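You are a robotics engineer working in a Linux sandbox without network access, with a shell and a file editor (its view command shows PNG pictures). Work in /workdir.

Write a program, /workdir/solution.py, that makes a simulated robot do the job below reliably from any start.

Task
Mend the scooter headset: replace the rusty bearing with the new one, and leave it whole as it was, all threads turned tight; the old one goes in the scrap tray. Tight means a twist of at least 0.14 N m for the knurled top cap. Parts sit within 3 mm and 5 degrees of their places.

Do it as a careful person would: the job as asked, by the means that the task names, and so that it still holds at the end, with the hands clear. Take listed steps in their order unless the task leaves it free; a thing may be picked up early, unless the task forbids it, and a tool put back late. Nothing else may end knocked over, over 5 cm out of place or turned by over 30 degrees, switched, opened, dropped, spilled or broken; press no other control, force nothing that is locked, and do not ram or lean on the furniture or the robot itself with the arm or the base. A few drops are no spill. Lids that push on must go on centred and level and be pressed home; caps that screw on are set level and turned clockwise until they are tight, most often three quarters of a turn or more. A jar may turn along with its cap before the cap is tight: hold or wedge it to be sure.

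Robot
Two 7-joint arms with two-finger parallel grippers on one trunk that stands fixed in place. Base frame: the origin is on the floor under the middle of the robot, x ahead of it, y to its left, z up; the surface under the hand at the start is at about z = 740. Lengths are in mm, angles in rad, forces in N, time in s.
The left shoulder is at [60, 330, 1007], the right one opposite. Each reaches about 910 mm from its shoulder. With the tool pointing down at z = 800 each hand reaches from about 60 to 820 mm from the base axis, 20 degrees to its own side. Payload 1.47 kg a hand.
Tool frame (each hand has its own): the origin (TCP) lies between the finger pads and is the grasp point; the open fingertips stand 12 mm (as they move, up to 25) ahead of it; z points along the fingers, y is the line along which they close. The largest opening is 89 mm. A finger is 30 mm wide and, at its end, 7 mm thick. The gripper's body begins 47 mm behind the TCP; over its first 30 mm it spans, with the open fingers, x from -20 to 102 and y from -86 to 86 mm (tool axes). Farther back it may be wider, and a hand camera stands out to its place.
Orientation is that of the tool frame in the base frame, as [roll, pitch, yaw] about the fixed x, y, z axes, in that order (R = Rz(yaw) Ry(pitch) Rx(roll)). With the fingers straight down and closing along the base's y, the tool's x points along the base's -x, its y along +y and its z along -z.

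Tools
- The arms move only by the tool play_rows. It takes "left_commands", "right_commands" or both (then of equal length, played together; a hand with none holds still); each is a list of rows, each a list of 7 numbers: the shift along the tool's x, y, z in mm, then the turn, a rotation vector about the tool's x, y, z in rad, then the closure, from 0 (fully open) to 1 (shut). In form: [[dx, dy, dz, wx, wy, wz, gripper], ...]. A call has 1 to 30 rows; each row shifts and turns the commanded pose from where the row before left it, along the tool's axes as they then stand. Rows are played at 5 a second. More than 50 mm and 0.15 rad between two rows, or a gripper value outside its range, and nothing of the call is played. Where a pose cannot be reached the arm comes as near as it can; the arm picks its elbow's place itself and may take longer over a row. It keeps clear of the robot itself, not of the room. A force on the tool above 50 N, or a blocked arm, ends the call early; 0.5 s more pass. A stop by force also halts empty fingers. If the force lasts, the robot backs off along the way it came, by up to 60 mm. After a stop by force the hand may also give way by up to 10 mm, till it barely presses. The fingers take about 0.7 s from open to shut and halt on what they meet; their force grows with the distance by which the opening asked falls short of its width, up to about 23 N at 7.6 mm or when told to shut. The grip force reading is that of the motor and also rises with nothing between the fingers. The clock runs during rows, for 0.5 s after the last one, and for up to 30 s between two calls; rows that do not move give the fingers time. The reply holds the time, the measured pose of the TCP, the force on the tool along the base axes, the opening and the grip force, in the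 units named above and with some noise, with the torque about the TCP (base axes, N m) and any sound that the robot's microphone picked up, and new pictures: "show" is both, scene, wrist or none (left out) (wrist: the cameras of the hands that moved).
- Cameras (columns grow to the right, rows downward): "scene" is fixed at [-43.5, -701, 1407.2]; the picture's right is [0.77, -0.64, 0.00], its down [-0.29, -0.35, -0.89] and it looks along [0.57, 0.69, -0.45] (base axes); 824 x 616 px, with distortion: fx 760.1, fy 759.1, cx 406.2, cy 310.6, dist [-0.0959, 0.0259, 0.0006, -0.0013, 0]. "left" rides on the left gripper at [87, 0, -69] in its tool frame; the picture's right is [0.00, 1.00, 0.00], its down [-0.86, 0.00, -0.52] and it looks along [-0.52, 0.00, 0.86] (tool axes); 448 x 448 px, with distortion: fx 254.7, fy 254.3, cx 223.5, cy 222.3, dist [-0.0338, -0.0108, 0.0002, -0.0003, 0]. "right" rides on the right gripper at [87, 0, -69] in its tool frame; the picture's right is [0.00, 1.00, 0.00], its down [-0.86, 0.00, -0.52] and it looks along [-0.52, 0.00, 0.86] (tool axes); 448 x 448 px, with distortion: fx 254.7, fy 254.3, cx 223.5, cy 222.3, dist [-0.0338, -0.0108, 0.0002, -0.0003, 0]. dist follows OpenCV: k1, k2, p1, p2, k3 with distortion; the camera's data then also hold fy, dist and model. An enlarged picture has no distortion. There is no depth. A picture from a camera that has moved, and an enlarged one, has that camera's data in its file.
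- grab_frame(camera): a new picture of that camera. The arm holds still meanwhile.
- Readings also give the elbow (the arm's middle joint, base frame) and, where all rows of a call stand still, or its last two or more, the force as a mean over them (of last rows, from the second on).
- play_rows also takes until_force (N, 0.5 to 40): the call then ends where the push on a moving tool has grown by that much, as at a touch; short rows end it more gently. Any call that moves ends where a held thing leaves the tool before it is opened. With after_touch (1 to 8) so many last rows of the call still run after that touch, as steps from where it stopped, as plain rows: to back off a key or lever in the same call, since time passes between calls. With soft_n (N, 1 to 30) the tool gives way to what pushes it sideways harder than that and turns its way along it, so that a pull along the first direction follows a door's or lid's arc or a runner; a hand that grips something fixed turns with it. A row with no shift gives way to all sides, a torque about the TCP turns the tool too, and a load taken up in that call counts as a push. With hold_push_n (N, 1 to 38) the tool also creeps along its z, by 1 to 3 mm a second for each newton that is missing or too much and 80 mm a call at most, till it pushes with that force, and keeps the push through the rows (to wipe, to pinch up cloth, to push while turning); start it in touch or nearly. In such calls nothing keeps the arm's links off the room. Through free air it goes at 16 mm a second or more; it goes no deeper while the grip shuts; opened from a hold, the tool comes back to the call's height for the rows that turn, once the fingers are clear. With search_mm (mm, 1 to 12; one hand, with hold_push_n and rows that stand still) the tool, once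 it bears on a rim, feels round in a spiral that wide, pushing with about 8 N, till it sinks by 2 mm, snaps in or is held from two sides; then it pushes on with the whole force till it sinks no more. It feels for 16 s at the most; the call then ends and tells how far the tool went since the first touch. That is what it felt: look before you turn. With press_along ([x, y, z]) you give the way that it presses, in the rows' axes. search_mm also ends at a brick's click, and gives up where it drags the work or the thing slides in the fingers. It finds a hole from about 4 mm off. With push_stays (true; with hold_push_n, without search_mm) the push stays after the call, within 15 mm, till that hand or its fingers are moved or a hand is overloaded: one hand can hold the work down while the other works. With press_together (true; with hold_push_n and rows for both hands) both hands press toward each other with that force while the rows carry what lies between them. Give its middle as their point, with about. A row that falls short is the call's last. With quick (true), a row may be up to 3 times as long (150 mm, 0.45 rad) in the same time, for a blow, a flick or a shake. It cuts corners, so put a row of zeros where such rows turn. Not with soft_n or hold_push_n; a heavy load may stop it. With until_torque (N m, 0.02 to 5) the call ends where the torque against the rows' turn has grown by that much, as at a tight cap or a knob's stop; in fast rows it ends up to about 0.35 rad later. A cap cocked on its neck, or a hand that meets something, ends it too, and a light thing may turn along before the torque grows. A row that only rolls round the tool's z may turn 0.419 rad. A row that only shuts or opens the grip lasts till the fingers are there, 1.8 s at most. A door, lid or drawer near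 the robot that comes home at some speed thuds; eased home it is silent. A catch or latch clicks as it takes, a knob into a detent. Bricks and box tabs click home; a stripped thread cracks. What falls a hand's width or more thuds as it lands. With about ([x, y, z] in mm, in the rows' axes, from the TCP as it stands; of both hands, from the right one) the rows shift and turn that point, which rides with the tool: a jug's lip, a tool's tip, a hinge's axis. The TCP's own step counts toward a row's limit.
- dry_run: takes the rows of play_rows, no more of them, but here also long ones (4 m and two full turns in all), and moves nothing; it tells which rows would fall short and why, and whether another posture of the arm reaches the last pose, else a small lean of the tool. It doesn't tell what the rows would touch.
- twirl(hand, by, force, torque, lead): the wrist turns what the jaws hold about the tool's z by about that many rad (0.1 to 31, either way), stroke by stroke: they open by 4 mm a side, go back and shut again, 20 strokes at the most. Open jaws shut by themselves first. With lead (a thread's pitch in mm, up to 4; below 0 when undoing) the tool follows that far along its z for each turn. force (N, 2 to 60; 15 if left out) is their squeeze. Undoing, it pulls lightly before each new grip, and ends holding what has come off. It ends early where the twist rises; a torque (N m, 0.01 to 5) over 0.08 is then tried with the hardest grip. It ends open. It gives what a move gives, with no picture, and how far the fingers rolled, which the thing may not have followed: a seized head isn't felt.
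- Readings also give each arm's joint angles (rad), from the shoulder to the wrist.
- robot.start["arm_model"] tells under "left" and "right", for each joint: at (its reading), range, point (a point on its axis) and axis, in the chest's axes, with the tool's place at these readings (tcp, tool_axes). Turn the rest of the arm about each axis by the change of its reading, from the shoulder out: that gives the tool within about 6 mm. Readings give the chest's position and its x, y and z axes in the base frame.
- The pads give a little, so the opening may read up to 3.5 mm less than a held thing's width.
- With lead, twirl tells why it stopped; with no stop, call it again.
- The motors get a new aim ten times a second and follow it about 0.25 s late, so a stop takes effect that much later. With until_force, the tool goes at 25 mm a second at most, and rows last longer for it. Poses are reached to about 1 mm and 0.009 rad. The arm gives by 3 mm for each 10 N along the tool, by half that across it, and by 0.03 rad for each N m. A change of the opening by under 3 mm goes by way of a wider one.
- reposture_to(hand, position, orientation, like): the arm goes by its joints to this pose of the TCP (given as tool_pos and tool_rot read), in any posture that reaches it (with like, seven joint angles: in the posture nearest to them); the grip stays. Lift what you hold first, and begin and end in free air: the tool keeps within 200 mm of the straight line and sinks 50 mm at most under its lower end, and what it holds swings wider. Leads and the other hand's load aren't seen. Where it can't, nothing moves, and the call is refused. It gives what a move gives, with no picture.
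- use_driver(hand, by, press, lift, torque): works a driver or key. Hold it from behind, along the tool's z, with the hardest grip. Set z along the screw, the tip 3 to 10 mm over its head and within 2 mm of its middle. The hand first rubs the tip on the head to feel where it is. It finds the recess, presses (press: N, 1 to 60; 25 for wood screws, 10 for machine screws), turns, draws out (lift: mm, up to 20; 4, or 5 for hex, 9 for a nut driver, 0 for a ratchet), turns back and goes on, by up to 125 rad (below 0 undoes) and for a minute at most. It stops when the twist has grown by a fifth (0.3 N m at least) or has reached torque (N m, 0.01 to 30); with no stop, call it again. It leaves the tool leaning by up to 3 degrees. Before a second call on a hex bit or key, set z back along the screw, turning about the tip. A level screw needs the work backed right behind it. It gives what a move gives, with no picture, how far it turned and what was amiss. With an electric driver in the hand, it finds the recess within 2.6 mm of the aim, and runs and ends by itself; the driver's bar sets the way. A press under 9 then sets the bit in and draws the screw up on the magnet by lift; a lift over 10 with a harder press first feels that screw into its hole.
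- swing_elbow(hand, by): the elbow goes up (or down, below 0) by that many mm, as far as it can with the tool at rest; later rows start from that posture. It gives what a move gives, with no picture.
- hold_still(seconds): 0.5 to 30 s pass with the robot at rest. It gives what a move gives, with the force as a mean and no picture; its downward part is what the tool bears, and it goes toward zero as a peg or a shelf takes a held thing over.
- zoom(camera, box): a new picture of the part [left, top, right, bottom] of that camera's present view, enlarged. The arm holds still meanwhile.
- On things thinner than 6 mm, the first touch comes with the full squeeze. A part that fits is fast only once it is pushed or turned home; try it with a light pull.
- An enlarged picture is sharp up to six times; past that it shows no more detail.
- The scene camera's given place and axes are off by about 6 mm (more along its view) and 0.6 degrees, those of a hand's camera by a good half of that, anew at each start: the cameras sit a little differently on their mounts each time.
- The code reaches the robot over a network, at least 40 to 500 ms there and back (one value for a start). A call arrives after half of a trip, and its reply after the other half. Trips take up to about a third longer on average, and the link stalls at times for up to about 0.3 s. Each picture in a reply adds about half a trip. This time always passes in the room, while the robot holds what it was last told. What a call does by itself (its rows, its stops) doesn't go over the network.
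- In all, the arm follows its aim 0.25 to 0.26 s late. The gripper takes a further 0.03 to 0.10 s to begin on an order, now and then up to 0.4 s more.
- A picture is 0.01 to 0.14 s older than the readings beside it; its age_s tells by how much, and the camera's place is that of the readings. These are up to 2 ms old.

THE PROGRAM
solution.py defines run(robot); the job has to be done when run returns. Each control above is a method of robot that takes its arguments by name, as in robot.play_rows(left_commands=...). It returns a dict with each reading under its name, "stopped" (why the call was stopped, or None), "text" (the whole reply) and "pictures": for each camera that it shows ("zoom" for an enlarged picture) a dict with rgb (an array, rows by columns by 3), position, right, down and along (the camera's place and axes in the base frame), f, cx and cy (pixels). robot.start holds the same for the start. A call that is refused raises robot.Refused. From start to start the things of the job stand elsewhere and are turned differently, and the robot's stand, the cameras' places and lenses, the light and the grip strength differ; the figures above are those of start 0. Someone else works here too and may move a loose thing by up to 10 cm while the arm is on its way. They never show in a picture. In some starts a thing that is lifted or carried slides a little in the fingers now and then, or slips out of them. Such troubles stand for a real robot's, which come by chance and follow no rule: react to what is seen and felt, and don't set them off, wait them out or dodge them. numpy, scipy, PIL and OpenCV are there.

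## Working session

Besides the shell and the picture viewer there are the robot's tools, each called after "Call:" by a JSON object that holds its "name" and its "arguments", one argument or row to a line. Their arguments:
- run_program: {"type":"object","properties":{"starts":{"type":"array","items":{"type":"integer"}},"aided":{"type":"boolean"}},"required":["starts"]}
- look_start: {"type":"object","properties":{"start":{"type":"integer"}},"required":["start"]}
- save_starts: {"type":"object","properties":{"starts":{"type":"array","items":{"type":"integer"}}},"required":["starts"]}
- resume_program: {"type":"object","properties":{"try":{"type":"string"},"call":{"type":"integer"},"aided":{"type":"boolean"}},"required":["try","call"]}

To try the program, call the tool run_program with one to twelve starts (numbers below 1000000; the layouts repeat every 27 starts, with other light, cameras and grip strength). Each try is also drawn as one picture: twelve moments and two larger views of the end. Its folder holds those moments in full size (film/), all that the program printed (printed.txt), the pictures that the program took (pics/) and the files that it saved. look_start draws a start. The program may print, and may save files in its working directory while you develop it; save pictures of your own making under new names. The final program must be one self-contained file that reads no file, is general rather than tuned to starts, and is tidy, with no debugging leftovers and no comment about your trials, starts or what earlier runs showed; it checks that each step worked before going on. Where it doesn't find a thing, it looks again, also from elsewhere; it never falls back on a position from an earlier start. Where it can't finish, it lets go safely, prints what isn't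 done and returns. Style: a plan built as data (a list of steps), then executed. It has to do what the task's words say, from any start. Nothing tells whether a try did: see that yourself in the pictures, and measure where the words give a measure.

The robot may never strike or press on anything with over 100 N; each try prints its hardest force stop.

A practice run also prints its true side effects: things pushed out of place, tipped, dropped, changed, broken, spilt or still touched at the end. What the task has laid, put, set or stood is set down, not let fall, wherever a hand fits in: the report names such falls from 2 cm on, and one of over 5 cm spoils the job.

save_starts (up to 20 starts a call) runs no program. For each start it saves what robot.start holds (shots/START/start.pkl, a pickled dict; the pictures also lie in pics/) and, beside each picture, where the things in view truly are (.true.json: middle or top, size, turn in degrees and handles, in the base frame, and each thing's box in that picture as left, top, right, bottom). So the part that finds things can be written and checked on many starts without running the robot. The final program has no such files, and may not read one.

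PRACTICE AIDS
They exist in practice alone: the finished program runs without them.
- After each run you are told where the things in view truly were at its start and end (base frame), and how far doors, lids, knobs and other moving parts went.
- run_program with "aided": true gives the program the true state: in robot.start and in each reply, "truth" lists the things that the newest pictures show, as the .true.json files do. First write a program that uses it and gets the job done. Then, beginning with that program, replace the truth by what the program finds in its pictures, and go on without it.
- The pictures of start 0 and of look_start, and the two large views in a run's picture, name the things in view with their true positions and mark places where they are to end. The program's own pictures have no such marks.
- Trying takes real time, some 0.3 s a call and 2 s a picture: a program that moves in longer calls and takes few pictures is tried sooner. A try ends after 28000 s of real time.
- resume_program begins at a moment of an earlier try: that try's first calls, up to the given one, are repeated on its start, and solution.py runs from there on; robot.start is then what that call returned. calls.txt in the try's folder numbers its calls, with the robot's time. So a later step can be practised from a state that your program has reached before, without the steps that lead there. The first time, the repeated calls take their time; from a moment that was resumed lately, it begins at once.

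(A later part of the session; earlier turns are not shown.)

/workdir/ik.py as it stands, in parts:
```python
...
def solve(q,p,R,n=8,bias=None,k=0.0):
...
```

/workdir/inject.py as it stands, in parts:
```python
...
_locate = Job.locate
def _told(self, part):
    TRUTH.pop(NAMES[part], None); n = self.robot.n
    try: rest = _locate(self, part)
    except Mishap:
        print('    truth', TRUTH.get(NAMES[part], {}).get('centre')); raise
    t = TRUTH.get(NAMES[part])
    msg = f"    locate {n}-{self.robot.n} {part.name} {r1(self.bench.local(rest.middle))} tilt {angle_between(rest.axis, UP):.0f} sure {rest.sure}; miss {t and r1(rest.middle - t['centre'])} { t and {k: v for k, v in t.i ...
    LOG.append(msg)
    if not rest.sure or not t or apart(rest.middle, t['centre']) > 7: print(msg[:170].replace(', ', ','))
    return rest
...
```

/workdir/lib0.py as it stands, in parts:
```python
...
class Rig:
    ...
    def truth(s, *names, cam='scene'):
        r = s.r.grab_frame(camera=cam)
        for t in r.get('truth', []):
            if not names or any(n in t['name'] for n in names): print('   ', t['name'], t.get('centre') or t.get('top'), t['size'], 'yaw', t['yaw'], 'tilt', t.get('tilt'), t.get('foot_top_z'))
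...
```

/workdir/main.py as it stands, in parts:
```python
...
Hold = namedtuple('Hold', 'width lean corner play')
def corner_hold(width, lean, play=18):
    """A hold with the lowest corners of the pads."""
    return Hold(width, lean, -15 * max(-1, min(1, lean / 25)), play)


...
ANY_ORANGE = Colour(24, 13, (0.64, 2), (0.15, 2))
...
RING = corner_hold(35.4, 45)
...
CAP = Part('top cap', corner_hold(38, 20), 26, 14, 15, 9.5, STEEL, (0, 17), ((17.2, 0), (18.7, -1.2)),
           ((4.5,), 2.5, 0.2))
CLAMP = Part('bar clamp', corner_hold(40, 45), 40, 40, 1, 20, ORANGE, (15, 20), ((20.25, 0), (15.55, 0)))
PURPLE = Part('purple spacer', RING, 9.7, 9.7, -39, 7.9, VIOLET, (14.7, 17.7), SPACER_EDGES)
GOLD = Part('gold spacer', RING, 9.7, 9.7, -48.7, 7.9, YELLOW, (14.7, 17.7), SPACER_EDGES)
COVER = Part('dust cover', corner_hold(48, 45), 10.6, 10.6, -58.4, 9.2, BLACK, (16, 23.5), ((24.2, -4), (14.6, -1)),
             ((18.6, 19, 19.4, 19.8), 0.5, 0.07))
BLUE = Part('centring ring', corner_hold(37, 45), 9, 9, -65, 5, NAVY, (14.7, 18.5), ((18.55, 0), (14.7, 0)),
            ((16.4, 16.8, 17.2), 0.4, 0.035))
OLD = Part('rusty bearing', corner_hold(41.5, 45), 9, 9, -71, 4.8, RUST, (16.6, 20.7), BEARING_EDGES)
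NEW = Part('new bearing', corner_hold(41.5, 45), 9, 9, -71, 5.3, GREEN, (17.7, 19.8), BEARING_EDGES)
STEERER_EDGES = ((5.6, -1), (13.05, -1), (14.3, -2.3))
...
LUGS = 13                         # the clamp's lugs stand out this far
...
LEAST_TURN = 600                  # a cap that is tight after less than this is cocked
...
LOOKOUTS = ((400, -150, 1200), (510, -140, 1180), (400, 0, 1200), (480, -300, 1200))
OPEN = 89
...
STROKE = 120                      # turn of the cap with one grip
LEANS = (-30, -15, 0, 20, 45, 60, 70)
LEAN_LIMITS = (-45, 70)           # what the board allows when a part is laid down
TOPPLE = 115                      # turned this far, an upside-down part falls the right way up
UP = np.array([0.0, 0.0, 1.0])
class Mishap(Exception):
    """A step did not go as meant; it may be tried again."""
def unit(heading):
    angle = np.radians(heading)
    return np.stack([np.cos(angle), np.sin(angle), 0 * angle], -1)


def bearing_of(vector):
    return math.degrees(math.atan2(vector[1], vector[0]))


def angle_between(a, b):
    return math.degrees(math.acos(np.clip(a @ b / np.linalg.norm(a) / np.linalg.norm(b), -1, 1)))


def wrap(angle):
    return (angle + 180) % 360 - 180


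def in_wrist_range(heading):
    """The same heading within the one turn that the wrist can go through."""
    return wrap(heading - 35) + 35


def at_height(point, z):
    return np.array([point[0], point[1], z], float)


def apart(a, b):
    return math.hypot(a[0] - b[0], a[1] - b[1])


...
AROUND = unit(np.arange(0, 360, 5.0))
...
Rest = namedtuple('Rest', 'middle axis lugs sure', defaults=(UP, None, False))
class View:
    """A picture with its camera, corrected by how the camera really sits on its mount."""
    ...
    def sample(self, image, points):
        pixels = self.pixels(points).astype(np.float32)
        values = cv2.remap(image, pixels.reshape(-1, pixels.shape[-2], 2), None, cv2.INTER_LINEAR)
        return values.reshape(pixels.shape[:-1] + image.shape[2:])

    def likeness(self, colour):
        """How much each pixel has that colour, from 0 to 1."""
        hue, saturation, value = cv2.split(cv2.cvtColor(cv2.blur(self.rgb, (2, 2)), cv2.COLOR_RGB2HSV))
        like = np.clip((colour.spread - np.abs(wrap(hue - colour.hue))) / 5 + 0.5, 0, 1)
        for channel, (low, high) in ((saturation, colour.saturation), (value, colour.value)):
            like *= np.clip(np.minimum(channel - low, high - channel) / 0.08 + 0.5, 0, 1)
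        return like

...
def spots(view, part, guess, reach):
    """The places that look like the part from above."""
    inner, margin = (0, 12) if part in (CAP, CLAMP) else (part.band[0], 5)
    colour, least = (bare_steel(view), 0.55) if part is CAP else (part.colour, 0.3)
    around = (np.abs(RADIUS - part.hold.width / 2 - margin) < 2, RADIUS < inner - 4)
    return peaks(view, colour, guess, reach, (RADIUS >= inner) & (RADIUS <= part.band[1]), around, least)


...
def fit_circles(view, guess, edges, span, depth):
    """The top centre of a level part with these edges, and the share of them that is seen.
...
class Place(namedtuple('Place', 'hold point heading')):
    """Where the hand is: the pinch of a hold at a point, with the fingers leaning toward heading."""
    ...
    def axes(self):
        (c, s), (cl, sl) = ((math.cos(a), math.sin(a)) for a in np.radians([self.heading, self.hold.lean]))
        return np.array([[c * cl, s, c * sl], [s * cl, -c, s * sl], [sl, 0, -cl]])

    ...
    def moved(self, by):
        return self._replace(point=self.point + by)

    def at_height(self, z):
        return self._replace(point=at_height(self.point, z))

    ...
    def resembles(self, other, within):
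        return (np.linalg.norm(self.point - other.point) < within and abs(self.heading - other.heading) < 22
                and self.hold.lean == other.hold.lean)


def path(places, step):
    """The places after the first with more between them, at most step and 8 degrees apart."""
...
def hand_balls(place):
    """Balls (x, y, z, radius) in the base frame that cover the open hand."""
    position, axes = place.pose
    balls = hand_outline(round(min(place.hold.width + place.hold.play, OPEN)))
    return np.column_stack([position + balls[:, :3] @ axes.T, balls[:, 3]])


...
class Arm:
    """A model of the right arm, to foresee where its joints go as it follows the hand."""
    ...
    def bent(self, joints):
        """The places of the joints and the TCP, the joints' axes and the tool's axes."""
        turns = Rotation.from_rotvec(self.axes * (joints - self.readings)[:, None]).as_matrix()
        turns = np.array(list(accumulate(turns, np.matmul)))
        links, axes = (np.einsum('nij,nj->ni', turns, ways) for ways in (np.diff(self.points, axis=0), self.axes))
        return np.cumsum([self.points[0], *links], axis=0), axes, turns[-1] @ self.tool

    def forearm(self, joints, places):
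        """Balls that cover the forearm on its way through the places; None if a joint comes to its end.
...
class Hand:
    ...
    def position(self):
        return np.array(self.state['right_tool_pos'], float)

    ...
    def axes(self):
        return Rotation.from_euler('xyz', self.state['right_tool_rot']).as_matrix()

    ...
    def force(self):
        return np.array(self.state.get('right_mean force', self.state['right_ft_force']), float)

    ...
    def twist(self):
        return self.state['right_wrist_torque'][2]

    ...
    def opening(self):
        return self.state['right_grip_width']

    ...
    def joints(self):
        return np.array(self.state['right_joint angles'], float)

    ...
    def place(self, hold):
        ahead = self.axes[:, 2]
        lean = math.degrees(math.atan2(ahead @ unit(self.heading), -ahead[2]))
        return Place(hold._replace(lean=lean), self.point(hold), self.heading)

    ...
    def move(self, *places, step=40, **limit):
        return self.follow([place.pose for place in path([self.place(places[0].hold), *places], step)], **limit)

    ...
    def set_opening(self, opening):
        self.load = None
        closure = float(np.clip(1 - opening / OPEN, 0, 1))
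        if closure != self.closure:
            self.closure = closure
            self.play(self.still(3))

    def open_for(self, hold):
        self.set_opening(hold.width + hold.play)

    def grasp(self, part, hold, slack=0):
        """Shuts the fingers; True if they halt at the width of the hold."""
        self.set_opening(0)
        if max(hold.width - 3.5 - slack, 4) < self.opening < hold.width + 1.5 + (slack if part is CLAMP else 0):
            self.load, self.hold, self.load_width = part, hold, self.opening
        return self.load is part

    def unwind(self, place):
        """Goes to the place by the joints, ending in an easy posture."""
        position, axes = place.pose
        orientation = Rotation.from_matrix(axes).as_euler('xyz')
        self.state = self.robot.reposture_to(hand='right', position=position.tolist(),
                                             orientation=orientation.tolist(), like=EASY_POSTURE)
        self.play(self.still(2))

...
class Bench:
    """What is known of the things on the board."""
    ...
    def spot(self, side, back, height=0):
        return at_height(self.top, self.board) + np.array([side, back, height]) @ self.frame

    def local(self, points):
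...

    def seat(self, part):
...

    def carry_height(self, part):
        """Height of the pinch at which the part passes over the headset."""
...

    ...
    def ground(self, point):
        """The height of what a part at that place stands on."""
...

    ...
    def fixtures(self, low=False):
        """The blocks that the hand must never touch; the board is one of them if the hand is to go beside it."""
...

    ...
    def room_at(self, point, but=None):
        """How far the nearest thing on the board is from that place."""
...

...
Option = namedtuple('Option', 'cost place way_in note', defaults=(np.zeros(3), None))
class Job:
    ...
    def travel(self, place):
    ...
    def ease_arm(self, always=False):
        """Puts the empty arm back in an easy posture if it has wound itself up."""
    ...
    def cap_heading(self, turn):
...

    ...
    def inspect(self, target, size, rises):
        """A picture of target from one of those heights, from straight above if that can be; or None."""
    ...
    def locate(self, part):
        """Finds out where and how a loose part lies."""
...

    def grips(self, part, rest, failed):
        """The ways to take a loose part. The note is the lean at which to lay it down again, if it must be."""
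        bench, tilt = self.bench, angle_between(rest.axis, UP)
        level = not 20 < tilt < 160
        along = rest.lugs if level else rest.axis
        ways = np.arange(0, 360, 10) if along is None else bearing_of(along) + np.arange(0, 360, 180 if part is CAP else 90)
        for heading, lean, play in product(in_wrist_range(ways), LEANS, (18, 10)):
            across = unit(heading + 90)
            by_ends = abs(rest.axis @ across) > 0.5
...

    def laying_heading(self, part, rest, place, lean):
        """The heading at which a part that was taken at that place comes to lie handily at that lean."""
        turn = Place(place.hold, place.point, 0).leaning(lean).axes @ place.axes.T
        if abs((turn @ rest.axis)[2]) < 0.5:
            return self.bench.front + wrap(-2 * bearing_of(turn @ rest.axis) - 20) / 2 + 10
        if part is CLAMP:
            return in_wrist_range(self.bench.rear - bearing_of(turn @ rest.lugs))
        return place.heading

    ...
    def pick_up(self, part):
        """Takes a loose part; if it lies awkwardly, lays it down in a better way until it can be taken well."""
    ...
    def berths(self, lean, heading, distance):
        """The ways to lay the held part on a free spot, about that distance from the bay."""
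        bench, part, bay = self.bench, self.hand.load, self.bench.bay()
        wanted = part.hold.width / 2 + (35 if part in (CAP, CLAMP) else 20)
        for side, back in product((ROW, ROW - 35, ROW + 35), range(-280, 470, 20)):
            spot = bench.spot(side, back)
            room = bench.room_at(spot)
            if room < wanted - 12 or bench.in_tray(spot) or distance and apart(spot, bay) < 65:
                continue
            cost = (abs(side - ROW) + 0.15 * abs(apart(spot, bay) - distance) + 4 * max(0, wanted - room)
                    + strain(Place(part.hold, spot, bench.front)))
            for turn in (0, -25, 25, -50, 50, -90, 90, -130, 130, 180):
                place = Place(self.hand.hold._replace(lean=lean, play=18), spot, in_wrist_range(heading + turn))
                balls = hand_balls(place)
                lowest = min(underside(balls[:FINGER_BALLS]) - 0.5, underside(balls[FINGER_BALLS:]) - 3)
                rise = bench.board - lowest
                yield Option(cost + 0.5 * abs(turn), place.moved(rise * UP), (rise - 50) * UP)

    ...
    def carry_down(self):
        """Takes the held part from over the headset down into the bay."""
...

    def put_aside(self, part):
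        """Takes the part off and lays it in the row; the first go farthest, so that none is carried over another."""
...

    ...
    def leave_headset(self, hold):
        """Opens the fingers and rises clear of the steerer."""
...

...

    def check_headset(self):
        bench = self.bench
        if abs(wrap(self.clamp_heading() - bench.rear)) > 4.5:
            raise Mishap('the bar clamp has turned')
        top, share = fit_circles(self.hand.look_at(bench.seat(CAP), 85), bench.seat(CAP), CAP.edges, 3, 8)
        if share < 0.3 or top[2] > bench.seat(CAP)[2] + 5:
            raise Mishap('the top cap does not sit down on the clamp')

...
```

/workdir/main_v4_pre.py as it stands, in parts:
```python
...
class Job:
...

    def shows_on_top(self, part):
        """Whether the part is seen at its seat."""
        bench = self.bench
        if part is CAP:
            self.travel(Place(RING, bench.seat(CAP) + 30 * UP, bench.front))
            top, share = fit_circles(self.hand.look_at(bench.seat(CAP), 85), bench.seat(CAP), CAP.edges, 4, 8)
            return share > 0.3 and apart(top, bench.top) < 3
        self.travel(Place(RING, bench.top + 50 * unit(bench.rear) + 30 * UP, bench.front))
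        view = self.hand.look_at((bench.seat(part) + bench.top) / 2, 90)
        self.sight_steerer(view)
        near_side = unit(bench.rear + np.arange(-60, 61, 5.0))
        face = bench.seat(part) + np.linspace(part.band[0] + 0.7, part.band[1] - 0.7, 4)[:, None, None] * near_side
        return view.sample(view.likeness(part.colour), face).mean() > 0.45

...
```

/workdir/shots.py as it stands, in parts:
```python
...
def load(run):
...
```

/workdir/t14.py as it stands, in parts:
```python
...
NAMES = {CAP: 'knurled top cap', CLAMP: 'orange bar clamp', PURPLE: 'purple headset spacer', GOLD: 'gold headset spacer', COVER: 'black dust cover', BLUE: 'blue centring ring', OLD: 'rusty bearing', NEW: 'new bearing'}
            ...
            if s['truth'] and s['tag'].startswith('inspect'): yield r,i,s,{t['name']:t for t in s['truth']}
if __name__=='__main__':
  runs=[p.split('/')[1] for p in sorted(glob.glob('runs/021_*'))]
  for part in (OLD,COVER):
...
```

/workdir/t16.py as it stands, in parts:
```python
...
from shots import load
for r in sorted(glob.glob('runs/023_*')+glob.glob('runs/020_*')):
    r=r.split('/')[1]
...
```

```bash
cd /workdir && cat > ed.py <<'E'
class Ed:
    def __init__(s,f='main.py'): s.f=f; s.s=open(f).read()
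    def rep(s,a,b,n=1):
        assert s.s.count(a)==n,(s.s.count(a),a); s.s=s.s.replace(a,b)
    def between(s,a,b,new):
        assert s.s.count(a)==1,(s.s.count(a),a)
        i=s.s.index(a); j=s.s.index(b,i); s.s=s.s[:i]+new+s.s[j:]
    def save(s): open(s.f,'w').write(s.s)
E
python3 - <<'E'
from ed import Ed
e=Ed()
e.rep("wrap(-2 * bearing_of(turn @ rest.axis) - 20) / 2 + 10","(100 - bearing_of(turn @ rest.axis)) % 180 - 100")
e.rep('''        sweep = [place.moved(-share * option.way_in) for share in (0, 0.2, 0.5, 1)]
        balls = np.vstack([hand_balls(step) for step in (*sweep, place._replace(hold=place.hold._replace(play=0)))])
        room = bench.room(balls[:-len(balls) // 5], fixtures[bool(bench.ground(place.point) < bench.board)])
        spare = bench.room(balls, clutter)
''','''        sweep = np.vstack([hand_balls(place.moved(-share * option.way_in)) for share in (0, 0.2, 0.5, 1)])
        shut = hand_balls(place._replace(hold=place.hold._replace(play=0)))
        room = bench.room(sweep, fixtures[bool(bench.ground(place.point) < bench.board)])
        spare = bench.room(np.vstack([sweep, shut]), clutter)
''')
e.rep('''            raise Mishap('the top cap does not get tight')
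''','''            raise Mishap('the top cap does not get tight')
        if bench.strokes * STROKE < LEAST_TURN:
            self.leave_headset(CAP.hold)
            self.put_aside(CAP)
            raise Mishap('the top cap jammed before it was down')
''')
e.rep('''        if bench.strokes * STROKE < LEAST_TURN:
            self.put_aside(CAP)
            raise Mishap('the top cap jammed before it was down')

''','\n')
e.rep('''                if all(apart(guess, other) > 20 for other in tried):
''','''                if bench.local(guess)[0] < TABLE_SIDE and all(apart(guess, other) > 20 for other in tried):
''')
e.rep("STAND = 10 ","TABLE_SIDE = 275\nSTAND = 10 ")
e.rep('''    def locate(self, part):
        """Finds out where and how a loose part lies."""''','''    def locate(self, part, failed=()):
        """Finds out where and how a loose part lies, passing over what the fingers have failed on again and again."""''')
e.rep('''                if rest is None:
                    break
                if apart(rest.middle, guess)''','''                if rest is None or sum(apart(rest.middle, place.point) < 15 for place in failed) > 3:
                    break
                if apart(rest.middle, guess)''')
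e.rep("            rest = self.locate(part)\n","            rest = self.locate(part, failed)\n")
e.rep('''            bare_clamp = view.sample(view.likeness(ANY_ORANGE), (bench.seat(CLAMP) + 17.5 * AROUND)[None]).mean()
            return share > 0.3 and apart(top, bench.top) < 3 and bare_clamp < 0.2
''','''            return share > 0.3 and apart(top, bench.top) < 3 and self.bare_clamp(view) < 0.2
''')
e.rep('''    def seated(self, part, view):''','''    def bare_clamp(self, view):
        """The share of the fitted clamp's top that the picture shows."""
        return view.sample(view.likeness(ANY_ORANGE), (self.bench.seat(CLAMP) + 17.5 * AROUND)[None]).mean()

    def seated(self, part, view):''')
e.rep("        elif spots(view, part, bench.top + min(part.height, 20) * UP, 15):","        elif self.bare_clamp(view) < 0.6 if part is CAP else spots(view, part, bench.top + part.height / 2 * UP, 15):")
e.save()
E
sed -i 's/def _told(self, part):/def _told(self, part, *a):/; s/_locate(self, part)/_locate(self, part, *a)/' inject.py
cat > t18.py <<'E'
from t14 import *
import collections
ORDER=[OLD,BLUE,COVER,GOLD,PURPLE,CLAMP,CAP]
R=collections.defaultdict(list)
def face(view,top,part):
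    near=unit(-90+np.arange(-60,61,5.0))
    f=top+part.seat*UP+np.linspace(part.band[0]+0.7,part.band[1]-0.7,4)[:,None,None]*near
    return view.sample(view.likeness(part.colour),f).mean()
for r in sorted(glob.glob('runs/023_*')+glob.glob('runs/020_*')+glob.glob('runs/021_*')):
    r=r.split('/')[1]
    for i,s in enumerate(load(r)):
        if s['tag'].startswith('shows_on_top') and 'recover' not in s['tag']:
            part=next(p for p in NAMES if s['tag'].split(':')[1].split('<')[0]==p.name.split()[0])
            v=View(s['pic'],s['mount']); top=s['top']
            t,sh=fit_circles(v,top,STEERER_EDGES,4,0); R['steerer share '+part.name].append(sh); top=at_height(t,top[2])
            R['own '+part.name].append(face(v,top,part))
            nxt=ORDER[ORDER.index(OLD if part is NEW else part)+1]
            if nxt is not CAP:
                R[f'next {nxt.name} over {part.name}'].append(face(v,top,nxt))
                R[f'spot {nxt.name} over {part.name}'].append(len(spots(v,nxt,top+nxt.height/2*UP,15)))
            else: R['bare'].append(v.sample(v.likeness(ANY_ORANGE),(top+UP+17.5*AROUND)[None]).mean())
            if part in(OLD,NEW):
                R[f'spot old over {part.name}'].append(len(spots(v,OLD,top+4.5*UP,15)))
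                R[f'face old over {part.name}'].append(face(v,top,OLD))
        if s['tag'].startswith('check_headset'):
            v=View(s['pic'],s['mount']); R['covered'].append(v.sample(v.likeness(ANY_ORANGE),(s['top']+UP+17.5*AROUND)[None]).mean())
for k,v in sorted(R.items()): print(k,len(v),np.round(np.percentile(v,[0,10,50,90,100]),2))
E
python3 t18.py
```

```text
bare 53 [1. 1. 1. 1. 1.]
covered 18 [0. 0. 0. 0. 0.]
face old over new bearing 24 [0.   0.   0.   0.01 0.02]
face old over rusty bearing 26 [0.83 0.88 0.95 0.98 0.99]
next bar clamp over purple spacer 51 [0. 0. 0. 0. 0.]
next centring ring over new bearing 24 [0. 0. 0. 0. 0.]
next centring ring over rusty bearing 26 [0. 0. 0. 0. 0.]
next dust cover over centring ring 50 [0.02 0.04 0.09 0.17 0.2 ]
next gold spacer over dust cover 50 [0. 0. 0. 0. 0.]
next purple spacer over gold spacer 51 [0. 0. 0. 0. 0.]
own bar clamp 53 [1. 1. 1. 1. 1.]
own centring ring 50 [0.99 1.   1.   1.   1.  ]
own dust cover 50 [0.84 0.9  0.96 0.99 1.  ]
own gold spacer 51 [0.85 0.94 0.99 1.   1.  ]
own new bearing 24 [0.65 0.81 0.99 1.   1.  ]
own purple spacer 51 [0.79 0.97 1.   1.   1.  ]
own rusty bearing 26 [0.83 0.88 0.95 0.98 0.99]
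spot bar clamp over purple spacer 51 [0. 0. 0. 0. 0.]
spot centring ring over new bearing 24 [0. 0. 0. 0. 0.]
spot centring ring over rusty bearing 26 [0. 0. 0. 0. 0.]
spot dust cover over centring ring 50 [0. 0. 0. 0. 0.]
spot gold spacer over dust cover 50 [0. 0. 0. 0. 0.]
spot old over new bearing 24 [0. 0. 0. 0. 0.]
spot old over rusty bearing 26 [0. 0. 0. 0. 0.]
spot purple spacer over gold spacer 51 [0. 0. 0. 0. 0.]
steerer share bar clamp 53 [0.75 0.78 0.81 0.85 0.87]
steerer share centring ring 50 [0.71 0.77 0.81 0.84 0.85]
steerer share dust cover 50 [0.73 0.78 0.82 0.85 0.87]
steerer share gold spacer 51 [0.75 0.77 0.81 0.84 0.88]
steerer share new bearing 24 [0.37 0.73 0.81 0.85 0.88]
steerer share purple spacer 51 [0.76 0.78 0.82 0.84 0.86]
steerer share rusty bearing 26 [0.74 0.78 0.82 0.85 0.86]
```

```bash
cd /workdir && nproc && cat > mock.py <<'E'
import pickle, sys, time, glob, json, collections, random
from multiprocessing import Pool
import main as m
from main import *
START=pickle.load(open('shots/0/start.pkl','rb'))
class Fake:
    class Refused(Exception): pass
    def __init__(s):
        s.start=START; s.arm=Arm(START); s.q=np.array(START['right_joint angles']); s.w=89; s.width=0; s.short=0; s.dist=0; s.unw=0; s.qs=[]
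    def go(s,p,R):
        for _ in range(30):
            P,X,A=s.arm.bent(s.q); e=np.append((p-P[-1])/300,Rotation.from_matrix(R@A.T).as_rotvec())
            if np.linalg.norm(e)<1e-3: return
            J=np.hstack([np.cross(X,P[-1]-P[:-1])/300,X]); d=J@np.linalg.solve(J.T@J+1e-5*np.eye(6),e)
            s.q=np.clip(s.q+d/max(1,np.abs(d).max()/0.2),s.arm.limits[:,0]-.03,s.arm.limits[:,1]+.03)
        s.short+=1
    def state(s):
        P,X,A=s.arm.bent(s.q); s.qs.append(s.q)
        return {'right_tool_pos':P[-1],'right_tool_rot':Rotation.from_matrix(A).as_euler('xyz'),'right_ft_force':[0,0,0],'right_wrist_torque':[0,0,0],'right_grip_width':s.w,'right_joint angles':s.q.copy(),'stopped':None}
    def play_rows(s,right_commands,**k):
        P,X,R=s.arm.bent(s.q); p=P[-1]
        for r in right_commands:
            if np.any(r[:6]):
                p=p+R@np.array(r[:3]); R=R@Rotation.from_rotvec(r[3:6]).as_matrix(); s.go(p,R)
                if s.width: s.dist+=np.linalg.norm(r[:3])
            s.w=max(89*(1-r[6]),s.width)
        return s.state()
    def dry_run(s,**k): return {'text':''}
    def reposture_to(s,hand,position,orientation,like):
        s.unw+=1; s.q=np.array(like,float); P,X,A=s.arm.bent(s.q); R=Rotation.from_euler('xyz',orientation).as_matrix(); rv=Rotation.from_matrix(R@A.T).as_rotvec()
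        for t in np.linspace(0,1,20): s.go(P[-1]+t*(np.array(position)-P[-1]),Rotation.from_rotvec(t*rv).as_matrix()@A)
        return s.state()
def settle(part,mid,A,ground):
    tilt=angle_between(A[:,2],UP); hz=lambda v: at_height(v,0)/np.linalg.norm(v[:2])
    if part is CLAMP:
        if tilt<45 or tilt>135: return Rest(at_height(mid,ground+20),UP*np.sign(90-tilt),hz(A[:,0]),tilt<45)
        ax=hz(A[:,2]); side=np.cross(UP,ax); sp=math.degrees(math.atan2(A[:,0]@side,-A[2,0]))
        sp=0 if abs(sp)<15 else 180 if abs(sp)>165 else math.copysign(70,sp)
        return Rest(at_height(mid,ground+(32 if sp==0 else 20)),ax,-UP*math.cos(math.radians(sp))+side*math.sin(math.radians(sp)))
    if part is CAP:
        if tilt<15: return Rest(at_height(mid,ground+19),UP,None,True)
        if tilt<80: return Rest(at_height(mid,ground+17.7),UP*math.cos(.7156)+hz(A[:,2])*math.sin(.7156))
    if tilt<78: return Rest(at_height(mid,ground+part.body/2),UP,None,True)
    if tilt>102: return Rest(at_height(mid,ground+part.body/2),UP if part.underside is None else -UP,None,part.underside is None)
    return Rest(at_height(mid,ground+part.hold.width/2),hz(A[:,2]))
def axes_of(r):
    x=r.lugs if r.lugs is not None else np.cross(r.axis,[.6,.8,0.01]); x=x/np.linalg.norm(x); return np.array([x,np.cross(r.axis,x),r.axis]).T
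class J(Job):
    def locate(s,part,failed=()):
        s.ease_arm(); s.hand.set_opening(OPEN); r=s.truth[part]
        if not s.inspect(at_height(r.middle,s.bench.ground(r.middle)+part.height),100,(40,100,180,270)): raise Mishap('no view')
        s.bench.lying[part]=r; return r
    def close_on(s,part,place,slack=0):
        h=s.hand; h.move(place,step=10); s.robot.width=place.hold.width; h.grasp(part,place.hold,slack)
        r=s.truth[part]; s.rel=(h.axes.T@(r.middle-h.position),h.axes.T@axes_of(r)); s.log.append(('grip',round(place.heading),place.hold.lean,place.hold.width)); return True
    def lay_down(s,lean,heading,distance=0):
        part=s.hand.load; so=s.hand.set_opening
        def opening(o):
            h=s.hand; s.robot.width=0; mid=h.position+h.axes@s.rel[0]
            s.truth[part]=settle(part,mid,h.axes@s.rel[1],s.bench.ground(mid)); s.log.append(('lay',round(h.heading),round(h.place(RING).hold.lean),np.round(s.bench.local(mid)[:2]).tolist())); so(o)
        s.hand.set_opening=opening
        try: Job.lay_down(s,lean,heading,distance)
        finally: s.hand.set_opening=so
TRAYS=[(571,66,556,276,90),(521,-34,506,176,90),(521,-34,348,-30,-131),(571,-34,550,112,159),(621,-34,623,102,173),(621,-34,579,125,-141),(571,66,419,48,38),(521,66,481,244,-14),(471,16,456,226,90),(471,-34,310,-40,20),(471,66,456,276,90),(621,16,606,226,90)]
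def setup(seed):
    rnd=random.Random(seed); X,Y,tx,ty,ta=rnd.choice(TRAYS); f=Fake(); j=J(f); j.truth={}; j.log=[]
    b=j.bench=Bench(np.array([X,Y,1057.])); b.stand=np.array([X-160,Y+150,762.])
    b.tray=np.array([[tx,ty,777.]+unit(ta)*a*65+unit(ta+90)*c*50 for a,c in((1,1),(1,-1),(-1,-1),(-1,1))])
    j.hand.unwind(Place(RING,np.array(LOOKOUTS[0],float),90)); j.hand.move(Place(RING,b.top+80*UP,90))
    return rnd,f,j,b
def aside(j,part):
    b=j.bench; h=j.hand; j.ease_arm(); j.travel(Place(RING,b.top+50*unit(b.rear)+30*UP,90)); h.open_for(part.hold)
    hd=j.cap_heading(60) if part is CAP else 90
    j.travel(Place(part.hold,b.top+35*UP,hd)); j.truth[part]=Rest(b.top+(35+part.grip-part.body/2)*UP,UP,unit(-90) if part is CLAMP else None)
    j.close_on(part,Place(part.hold,b.top+35*UP,hd)); b.stack.remove(part); j.carry_down(); j.lay_down(part.hold.lean,90,40*len(b.stack)+30); j.locate(part)
def case(seed):
    t=time.process_time(); rnd,f,j,b=setup(seed); order=[CAP,CLAMP,PURPLE,GOLD,COVER,BLUE]; part=rnd.choice([CAP,CAP,CLAMP,CLAMP,COVER,BLUE,GOLD]); r=None
    try:
        for p in order[:order.index(part)]: aside(j,p)
        b.stack.remove(part); j.log=[]; f.dist=0; f.unw=0
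        while True:
            mid=b.spot(rnd.gauss(130,70),rnd.gauss(30,130))
            if b.room_at(mid)>part.hold.width/2+(6 if part is CLAMP else 0) and b.local(mid)[0]<235 and b.local(mid)[0]>-120: break
        r=j.truth[part]=settle(part,mid,Rotation.random(random_state=seed).as_matrix(),b.ground(mid))
        j.pick_up(part); j.travel(Place(part.hold,at_height(b.top,b.carry_height(part)),j.cap_heading(60) if part is CAP else 90)); res='ok'
    except Mishap as e: res=str(e)
    return seed,part.name,res,b.top[:2].tolist(),r and np.round(b.local(r.middle)[:2]).tolist(),r and round(angle_between(r.axis,UP)),r and round(b.room_at(r.middle,part)),f.short,round(f.dist),f.unw,round(time.process_time()-t),j.log
if __name__=='__main__':
    seeds=eval(sys.argv[1])
    with Pool() as p: R=p.map(case,seeds,1)
    print(collections.Counter((r[1],r[2]) for r in R))
    ok=[r for r in R if r[2]=='ok']
    print('grips',collections.Counter(sum(x[0]=='grip' for x in r[-1]) for r in ok),'dist',np.percentile([r[8] for r in ok],[50,90,100]),'cpu',np.percentile([r[10] for r in R],[50,90,100]),'short',sum(r[7]>0 for r in R))
    for r in R:
        if r[2]!='ok' or r[7] or len(r[-1])>7 or len(seeds)<9: print(*r[:-1],str(r[-1][:7]).replace(' ',''))
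E
export OMP_NUM_THREADS=1 OPENBLAS_NUM_THREADS=1; time python3 mock.py "list(range(8))"
```

```text
2multiprocessing.pool.RemoteTraceback: 
"""
Traceback (most recent call last):
  File "/workdir/mock.py", line 79, in case
    for p in order[:order.index(part)]: aside(j,p)
                                        ~~~~~^^^^^
  File "/workdir/mock.py", line 75, in aside
    j.close_on(part,Place(part.hold,b.top+35*UP,hd)); b.stack.remove(part); j.carry_down(); j.lay_down(part.hold.lean,90,40*len(b.stack)+30); j.locate(part)
                                                                                                                                              ~~~~~~~~^^^^^^
  File "/workdir/mock.py", line 51, in locate
    if not s.inspect(at_height(r.middle,s.bench.ground(r.middle)+part.height),100,(40,100,180,270)): raise Mishap('no view')
           ~~~~~~~~~^^^^^^^^^^^^^^^^^^^^^^^^^^^^^^^^^^^^^^^^^^^^^^^^^^^^^^^^^^^^^^^^^^^^^^^^^^^^^^^
  File "/workdir/main.py", line 1056, in inspect
    return self.go_to_best(options) and self.hand.look_at(target, size)
                                        ~~~~~~~~~~~~~~~~~^^^^^^^^^^^^^^
  File "/workdir/main.py", line 755, in look_at
    return View(self.robot.zoom(camera='right', box=box)['pictures']['zoom'], self.mount)
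                ^^^^^^^^^^^^^^^
AttributeError: 'Fake' object has no attribute 'zoom'
"""

The above exception was the direct cause of the following exception:

Traceback (most recent call last):
  File "/workdir/mock.py", line 90, in <module>
    with Pool() as p: R=p.map(case,seeds,1)
                        ~~~~~^^^^^^^^^^^^^^
AttributeError: 'Fake' object has no attribute 'zoom'

real	0m2.354s
user	0m4.113s
sys	0m0.079s
```

```bash
cd /workdir && sed -i 's/^class J(Job):/Hand.look_at=lambda *a: True\nclass J(Job):/' mock.py; export OMP_NUM_THREADS=1 OPENBLAS_NUM_THREADS=1; time python3 mock.py "list(range(8))"; time timeout 500 python3 mock.py "list(range(8,150))"
```

```text
Counter({('dust cover', 'ok'): 2, ('top cap', 'ok'): 2, ('bar clamp', 'ok'): 2, ('gold spacer', 'ok'): 1, ('gold spacer', 'the gold spacer cannot be taken up'): 1})
grips Counter({1: 3, 2: 2, 3: 2}) dist [ 723.   947.6 1232. ] cpu [2.  5.5 9. ] short 0
0 gold spacer ok [571.0, 66.0] [146.0, 6.0] 0 43 0 470 0 2 [('grip',100,45,35.4)]
1 dust cover ok [521.0, -34.0] [127.0, 182.0] 180 45 0 1232 1 3 [('grip',-30,70,48),('lay',90,-45,[150.0,136.0]),('grip',90,45,48)]
2 top cap ok [571.0, 66.0] [121.0, -163.0] 41 23 0 723 1 1 [('grip',45,20,38),('lay',45,61,[152.0,2.0]),('grip',90,20,38)]
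3 dust cover ok [571.0, -34.0] [65.0, -4.0] 90 27 0 758 1 4 [('grip',11,45,10.6),('lay',0,45,[150.0,-0.0]),('grip',90,-30,48),('lay',90,60,[150.0,5.0]),('grip',90,45,48)]
4 bar clamp ok [571.0, -34.0] [186.0, 109.0] 0 143 0 537 0 1 [('grip',60,45,np.int64(40))]
5 bar clamp ok [471.0, -34.0] [124.0, -201.0] 0 45 0 562 1 1 [('grip',15,45,np.int64(40))]
6 gold spacer the gold spacer cannot be taken up [471.0, -34.0] [234.0, 137.0] 90 66 0 6115 10 9 [('grip',100,-30,9.7),('lay',90,-30,[150.0,240.0]),('grip',90,45,9.7),('lay',-90,45,[150.0,240.0]),('grip',90,45,9.7),('lay',-90,45,[150.0,240.0]),('grip',90,45,9.7)]
7 top cap ok [621.0, -34.0] [113.0, 55.0] 180 75 0 748 0 2 [('grip',70,70,38),('lay',90,-45,[150.0,35.0]),('grip',90,60,38),('lay',90,19,[150.0,-2.0]),('grip',90,20,38)]
Counter({('bar clamp', 'ok'): 43, ('top cap', 'ok'): 31, ('dust cover', 'ok'): 19, ('gold spacer', 'ok'): 17, ('centring ring', 'ok'): 13, ('top cap', 'the top cap is out of reach'): 9, ('bar clamp', 'the bar clamp is out of reach'): 3, ('gold spacer', 'the gold spacer is out of reach'): 2, ('top cap', 'the arm fell short of its aim'): 1, ('bar clamp', 'there is no clear way for the hand'): 1, ('dust cover', 'the dust cover is out of reach'): 1, ('bar clamp', 'the bar clamp cannot be taken up'): 1, ('dust cover', 'there is no clear way for the hand'): 1})
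grips Counter({2: 58, 1: 32, 3: 30, 4: 2, 6: 1}) dist [ 875.  1778.4 2637. ] cpu [2. 4. 7.] short 4
10 top cap the top cap is out of reach [471.0, -34.0] [47.0, 104.0] 90 44 0 0 1 0 []
11 gold spacer the gold spacer is out of reach [521.0, 66.0] [-18.0, -78.0] 0 23 0 0 1 3 []
16 bar clamp the bar clamp is out of reach [621.0, -34.0] [62.0, 74.0] 180 34 0 0 1 1 []
19 top cap the top cap is out of reach [471.0, 66.0] [60.0, 21.0] 41 22 0 0 1 0 []
26 top cap the arm fell short of its aim [621.0, 16.0] [90.0, -87.0] 180 61 13 284 0 1 [('grip',60,70,38),('lay',90,-45,[150.0,155.0])]
29 top cap the top cap is out of reach [471.0, 16.0] [53.0, 237.0] 41 64 0 0 1 1 []
33 top cap ok [471.0, -34.0] [43.0, -147.0] 90 96 1 827 1 2 [('grip',58,-30,38),('lay',33,60,[154.0,-237.0]),('grip',90,20,38)]
35 bar clamp there is no clear way for the hand [471.0, 16.0] [130.0, -186.0] 90 28 0 336 1 2 [('grip',-38,-30,np.int64(53)),('lay',-30,60,[157.0,3.0]),('grip',-140,45,np.int64(40))]
38 bar clamp the bar clamp is out of reach [471.0, 66.0] [29.0, 120.0] 180 44 0 0 1 1 []
56 top cap the top cap is out of reach [471.0, 16.0] [153.0, -357.0] 90 118 0 0 1 0 []
59 top cap the top cap is out of reach [571.0, -34.0] [38.0, 193.0] 90 58 0 0 1 0 []
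73 top cap the top cap is out of reach [621.0, -34.0] [40.0, 72.0] 90 22 0 0 1 0 []
81 gold spacer the gold spacer is out of reach [471.0, 16.0] [44.0, 78.0] 90 29 0 0 1 2 []
92 dust cover ok [571.0, 66.0] [23.0, -94.0] 0 39 1 436 0 2 [('grip',-30,45,48)]
93 dust cover the dust cover is out of reach [521.0, 66.0] [34.0, 174.0] 90 53 0 0 1 3 []
105 bar clamp the bar clamp cannot be taken up [471.0, -34.0] [155.0, -8.0] 90 37 0 6275 10 7 [('grip',-17,-15,40),('lay',-50,-15,[150.0,240.0]),('grip',130,20,40),('lay',-90,20,[150.0,240.0]),('grip',90,45,40),('lay',-90,45,[150.0,240.0]),('grip',90,45,40)]
107 dust cover there is no clear way for the hand [571.0, -34.0] [91.0, -244.0] 0 37 0 35 0 3 [('grip',130,45,48)]
116 dust cover ok [621.0, 16.0] [74.0, -1.0] 180 36 2 1533 1 6 [('grip',30,70,48),('lay',65,-45,[149.0,457.0]),('grip',90,45,48)]
119 top cap the top cap is out of reach [621.0, -34.0] [118.0, -270.0] 90 97 0 0 1 1 []
126 top cap ok [471.0, -34.0] [62.0, -38.0] 180 24 0 2263 1 6 [('grip',170,-15,38),('lay',170,-15,[115.0,140.0]),('grip',140,0,38),('lay',140,0,[150.0,120.0]),('grip',100,20,38),('lay',100,20,[150.0,340.0]),('grip',-70,70,38)]
137 top cap the top cap is out of reach [521.0, -34.0] [-50.0, 242.0] 41 66 0 0 1 0 []
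138 bar clamp the bar clamp is out of reach [571.0, -34.0] [27.0, 92.0] 180 36 0 0 1 1 []
144 top cap the top cap is out of reach [521.0, 66.0] [-32.0, 118.0] 41 44 0 0 1 0 []
real	0m14.001s
user	0m23.427s
sys	0m0.080s

real	2m48.816s
user	5m34.138s
sys	0m0.158s
```

```bash
cd /workdir && ls -la main.py solution.py
```

```text
-rw-r--r-- 1 agent agent 79060 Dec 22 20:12 main.py
-rw-r--r-- 1 agent agent 72852 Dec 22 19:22 solution.py
```

```bash
cd /workdir && python3 - <<'E'
from ed import Ed
e=Ed()
e.between("    def grips(self, part, rest, failed):","    def laying_heading(self",'''    def grip(self, part, rest, heading, lean, play):
        """The place at which to take a loose part with that heading and lean."""
        across = unit(heading + 90)
        lugs = 0 if rest.lugs is None else abs(rest.lugs @ across)
        lugs_out = max(0, (CLAMP.hold.width / 2 + LUGS) * lugs + 10 * math.sqrt(max(0, 1 - lugs ** 2)) - 20.3)
        ends = min(1, abs(rest.axis @ across))
        width = part.hold.width * math.sqrt(1 - ends ** 2) + part.body * ends + lugs_out
        point = rest.middle + (lugs_out and lugs_out / 2 * np.sign(rest.lugs @ across)) * across
        if abs(rest.axis[2]) > 0.9:
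            depth = part.grip if rest.axis[2] > 0 or part is CLAMP else part.body - 1.2
            return Place(corner_hold(width, lean, play), point + (part.body / 2 - depth) * UP, heading)
        height = max(point[2] - 5, self.bench.ground(point) + 2 + 15 * math.sin(math.radians(abs(lean))))
        return Place(Hold(width, lean, 0, play), at_height(point, height), heading)

    def grips(self, part, rest, failed):
        """The ways to take a loose part. The note is the lean at which to lay it down again, if it must be.

        The best takes it as the headset needs it, the next best tilts it upright, and the rest only move it.
        """
        tilt = angle_between(rest.axis, UP)
        level = abs(rest.axis[2]) > 0.9
        along = rest.lugs if level else rest.axis
        for turn, lean, play in product(range(0, 360, 10 if along is None else 30), LEANS, (18, 10)):
            heading = in_wrist_range(turn if along is None else bearing_of(along) + turn)
            place = self.grip(part, rest, heading, lean, play)
            square = along is None or turn % 180 == 0
            sense = -np.sign(lean + 0.1) if level else np.sign(rest.axis @ unit(heading))
            after = lean + sense * min(tilt, 90 if part is CLAMP else TOPPLE)
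            if rest.sure and lean == part.hold.lean and (along is None or turn == 180):
                cost, after = 0, None
            elif tilt > 20 and square and LEAN_LIMITS[0] <= after <= LEAN_LIMITS[1]:
                cost = 150 + 0.3 * abs(after - 20)
            else:
                cost, after = 400 + 0.5 * abs(lean - 20) + (0 if square else 40 if turn % 90 == 0 else 150), lean
            cost += 0.3 * abs(heading - self.bench.front) + 5 * (18 - play)
            cost += 250 * sum(place.resembles(other, 15) for other in failed)
            yield Option(cost, place, -35 * UP, after)
            if lean >= 45:
                yield Option(cost + 40, place, 80 * place.axes[:, 2], after)

''')
e.rep("        if abs((turn @ rest.axis)[2]) < 0.5:","        if abs((turn @ rest.axis)[2]) < 0.85 and lean == place.hold.lean or abs((turn @ rest.axis)[2]) < 0.2:")
e.rep("Option(cost + 0.5 * abs(turn), place.moved(rise * UP)","Option(cost + 0.015 * turn ** 2, place.moved(rise * UP)")
e.rep("hold.width + 1.5 + (slack if part is CLAMP else 0):","hold.width + 1.5 + (slack if part in (CAP, CLAMP) else 0):")
e.save()
m=Ed('mock.py')
m.rep("""        j.pick_up(part); j.travel(Place(part.hold,at_height(b.top,b.carry_height(part)),j.cap_heading(60) if part is CAP else 90)); res='ok'
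""","""        for n in range(3):
            try:
                if j.hand.load: j.carry_down(); j.lay_down(j.hand.hold.lean,90)
                j.pick_up(part); j.travel(Place(part.hold,at_height(b.top,b.carry_height(part)),j.cap_heading(60) if part is CAP else 90)); res='ok'; break
            except Mishap as e:
                j.log.append(str(e)[-12:])
                if n==2: raise
""")
m.rep("place.hold.width)); return True","round(place.hold.width))); return True")
m.rep("if r[2]!='ok' or r[7] or len(r[-1])>7","if r[2]!='ok' or r[7] or len(r[-1])>9")
m.save()
E
export OMP_NUM_THREADS=1 OPENBLAS_NUM_THREADS=1; time timeout 560 python3 mock.py "list(range(0,200))"
```

```text
Counter({('top cap', 'ok'): 57, ('bar clamp', 'ok'): 57, ('dust cover', 'ok'): 30, ('gold spacer', 'ok'): 27, ('centring ring', 'ok'): 20, ('bar clamp', 'the bar clamp is out of reach'): 3, ('top cap', 'the top cap is out of reach'): 3, ('gold spacer', 'the gold spacer is out of reach'): 2, ('bar clamp', 'there is no clear way for the hand'): 1})
grips Counter({2: 80, 3: 54, 1: 49, 4: 7, 5: 1}) dist [ 827. 1735. 2758.] cpu [2. 4. 5.] short 6
11 gold spacer the gold spacer is out of reach [521.0, 66.0] [-18.0, -78.0] 0 23 0 0 3 4 ['outofreach','outofreach','outofreach']
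14 dust cover ok [521.0, -34.0] [100.0, -151.0] 180 34 1 638 1 4 [('grip',10,70,48),('lay',10,-45,[146.0,-81.0]),('grip',90,45,48)]
26 top cap ok [621.0, 16.0] [90.0, -87.0] 180 61 8 1121 1 3 [('grip',60,70,38),('lay',85,-45,[150.0,215.0]),'tofitsaim',('grip',85,60,38),('lay',85,19,[150.0,-2.0]),('grip',90,20,38)]
33 top cap ok [471.0, -34.0] [43.0, -147.0] 90 96 1 827 1 2 [('grip',58,-30,38),('lay',33,60,[154.0,-237.0]),('grip',90,20,38)]
38 bar clamp the bar clamp is out of reach [471.0, 66.0] [29.0, 120.0] 180 44 0 0 3 2 ['outofreach','outofreach','outofreach']
56 top cap the top cap is out of reach [471.0, 16.0] [153.0, -357.0] 90 118 0 0 3 4 ['outofreach','outofreach','outofreach']
68 bar clamp there is no clear way for the hand [621.0, 16.0] [158.0, -4.0] 90 120 25 1273 1 3 [('grip',17,20,54),('lay',90,20,[157.0,-0.0]),('grip',90,-30,54),'tofitsaim','forthehand','forthehand']
92 dust cover ok [571.0, 66.0] [23.0, -94.0] 0 39 1 436 0 2 [('grip',-30,45,48)]
100 bar clamp the bar clamp is out of reach [521.0, -34.0] [15.0, 92.0] 90 35 0 0 4 2 ['outofreach','outofreach','outofreach']
116 dust cover ok [621.0, 16.0] [74.0, -1.0] 180 36 11 1244 1 4 [('grip',30,70,48),('lay',55,-45,[183.0,357.0]),'tofitsaim',('grip',90,45,48)]
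137 top cap the top cap is out of reach [521.0, -34.0] [-50.0, 242.0] 41 66 0 0 3 1 ['outofreach','outofreach','outofreach']
138 bar clamp the bar clamp is out of reach [571.0, -34.0] [27.0, 92.0] 180 36 0 0 3 2 ['outofreach','outofreach','outofreach']
144 top cap the top cap is out of reach [521.0, 66.0] [-32.0, 118.0] 41 44 0 0 3 1 ['outofreach','outofreach','outofreach']
191 gold spacer the gold spacer is out of reach [471.0, 16.0] [-25.0, -69.0] 0 18 0 0 3 4 ['outofreach','outofreach','outofreach']
real	4m4.550s
user	8m3.270s
sys	0m0.196s
```

```bash
cd /workdir && cat > t19.py <<'E'
import mock, sys, numpy as np
np.set_printoptions(precision=2,suppress=True,linewidth=170)
pr=mock.Fake.play_rows
def p(s,right_commands,**k):
    n=s.short; r=pr(s,right_commands,**k); f=sys._getframe(1); names=[]
    while f:
        if f.f_code.co_name in dir(mock.Job): names.append(f.f_code.co_name)
        f=f.f_back
    L.append((names[:2],len(right_commands),np.round(r['right_tool_pos']),s.q,s.short-n)); return r
mock.Fake.play_rows=p
for seed in (68,26,116):
    L=[]; mock.case(seed); i=next(i for i,l in enumerate(L) if l[-1]>3)
    for l in L[i-5:i+2]: print(*l)
    print()
E
python3 t19.py
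```

```text
['go_to_best', 'pick_up'] 14 [471.  27. 821.] [ 1.04  0.75 -0.25  1.43 -0.18  1.38 -0.68] 0
['pick_up'] 3 [471.  27. 821.] [ 1.04  0.75 -0.25  1.43 -0.18  1.38 -0.68] 0
['close_on', 'pick_up'] 6 [471.  27. 786.] [ 1.03  0.8  -0.25  1.44 -0.18  1.31 -0.67] 0
['close_on', 'pick_up'] 3 [471.  27. 786.] [ 1.03  0.8  -0.25  1.44 -0.18  1.31 -0.67] 0
['pick_up'] 10 [471.  27. 821.] [ 1.04  0.74 -0.25  1.43 -0.18  1.38 -0.68] 0
['go_to_best', 'lay_down'] 30 [-501. -278. 1657.] [3.05 0.92 1.96 0.27 1.9  1.05 3.05] 23
['go_to_best', 'lay_down'] 4 [-507. -266. 1657.] [3.05 0.81 0.93 0.27 2.85 1.12 3.05] 2

['pick_up'] 10 [522.  87. 811.] [ 0.77  0.93 -0.3   2.07 -0.55 -1.19  0.31] 0
['go_to_best', 'lay_down'] 19 [ 473. -176.  808.] [ 1.06  1.31 -0.98  1.12 -2.87 -1.45  1.99] 0
['lay_down', 'lay_down'] 10 [ 473. -176.  786.] [ 1.05  1.36 -0.96  1.09 -2.85 -1.43  2.01] 0
['lay_down', 'lay_down'] 3 [ 473. -176.  786.] [ 1.05  1.36 -0.96  1.09 -2.85 -1.43  2.01] 0
['lay_down', 'lay_down'] 6 [ 473. -177.  831.] [ 1.07  1.27 -0.99  1.13 -2.89 -1.47  1.97] 0
['ease_arm', 'locate'] 18 [ 599. -173. 1074.] [ 0.81  1.26 -2.02  0.47 -2.18 -1.66  1.48] 8
['ease_arm', 'locate'] 2 [ 511.  -31. 1195.] [ 0.4  -0.02 -0.1   1.64  0.77  1.32 -1.39] 0

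['pick_up'] 10 [533.   9. 810.] [-1.5  -1.38  2.05  2.36  0.03 -1.13  1.21] 0
['go_to_best', 'lay_down'] 21 [ 451. -322.  808.] [-2.24 -1.47  1.79  1.38 -2.48 -1.55  1.82] 0
['lay_down', 'lay_down'] 10 [ 451. -322.  786.] [-2.25 -1.51  1.81  1.36 -2.46 -1.53  1.84] 0
['lay_down', 'lay_down'] 3 [ 451. -322.  786.] [-2.25 -1.51  1.81  1.36 -2.46 -1.53  1.84] 0
['lay_down', 'lay_down'] 6 [ 451. -322.  831.] [-2.23 -1.44  1.76  1.39 -2.51 -1.57  1.8 ] 0
['ease_arm', 'locate'] 18 [ 508. -346. 1046.] [-2.43 -0.93  2.    1.01 -3.05 -1.66  1.88] 11
['ease_arm', 'locate'] 2 [ 511.  -31. 1195.] [ 0.4  -0.02 -0.1   1.64  0.77  1.32 -1.39] 0
```

```bash
cd /workdir && cat > t19.py <<'E'
import mock, sys, numpy as np
from main import *
np.set_printoptions(precision=2,suppress=True,linewidth=170)
ro=Job.route
def r(s,place,way_in=np.zeros(3)):
    w=ro(s,place,way_in)
    if w: L.append((s.hand.joints,s.hand.place(place.hold),w,s.arm))
    return w
Job.route=r; L=[]; mock.case(68)
q,st,w,arm=L[-1]
for p in [st,*w]: print(p.point,round(p.heading),p.hold.lean)
b=arm.bent; seen=[]
arm.bent=lambda j:(seen.append(j),b(j))[1]
arm.forearm(q,path([st,*w],30))
for j in seen[::5]: print(j)
E
python3 t19.py
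```

```text
[470.91  16.1  802.  ] 90 -29.998317702053843
[ 470.91   16.1  1077.  ] 90 -29.998317702053843
[ 471.   16. 1077.] -20 60.0
[471.  16. 802.] -20 60.0
[ 1.04  0.74 -0.25  1.43 -0.18  1.38 -0.68]
[ 1.05  0.65 -0.27  1.34 -0.19  1.55 -0.73]
[ 1.05  0.62 -0.27  1.23 -0.2   1.68 -0.76]
[ 1.03  0.65 -0.29  0.96 -0.21  1.92 -0.83]
[ 0.97  0.86 -0.3   0.44 -0.2   2.22 -0.94]
[ 0.87  0.6  -0.13  0.82 -0.14  2.01 -0.65]
[ 0.84  0.54 -0.13  0.91 -0.07  1.93 -0.55]
[ 0.82  0.32 -0.15  1.24  0.02  1.67 -0.35]
[ 0.86  0.04 -0.17  1.66  0.02  1.26 -0.03]
[ 0.89 -0.1  -0.15  1.89 -0.1   1.01  0.27]
[ 0.88 -0.15 -0.12  1.97 -0.21  0.91  0.46]
[ 0.84 -0.2  -0.02  2.09 -0.5   0.81  0.91]
[ 0.8  -0.19  0.11  2.12 -0.82  0.85  1.39]
[ 0.79 -0.14  0.18  2.09 -0.94  0.97  1.58]
[ 0.82 -0.    0.28  1.99 -1.12  1.27  1.89]
[ 0.82  0.05  0.28  2.07 -1.17  1.22  2.01]
[ 0.82  0.18  0.27  2.13 -1.28  1.17  2.21]
[ 0.83  0.29  0.26  2.15 -1.36  1.15  2.34]
[ 0.85  0.49  0.24  2.12 -1.47  1.14  2.52]
```

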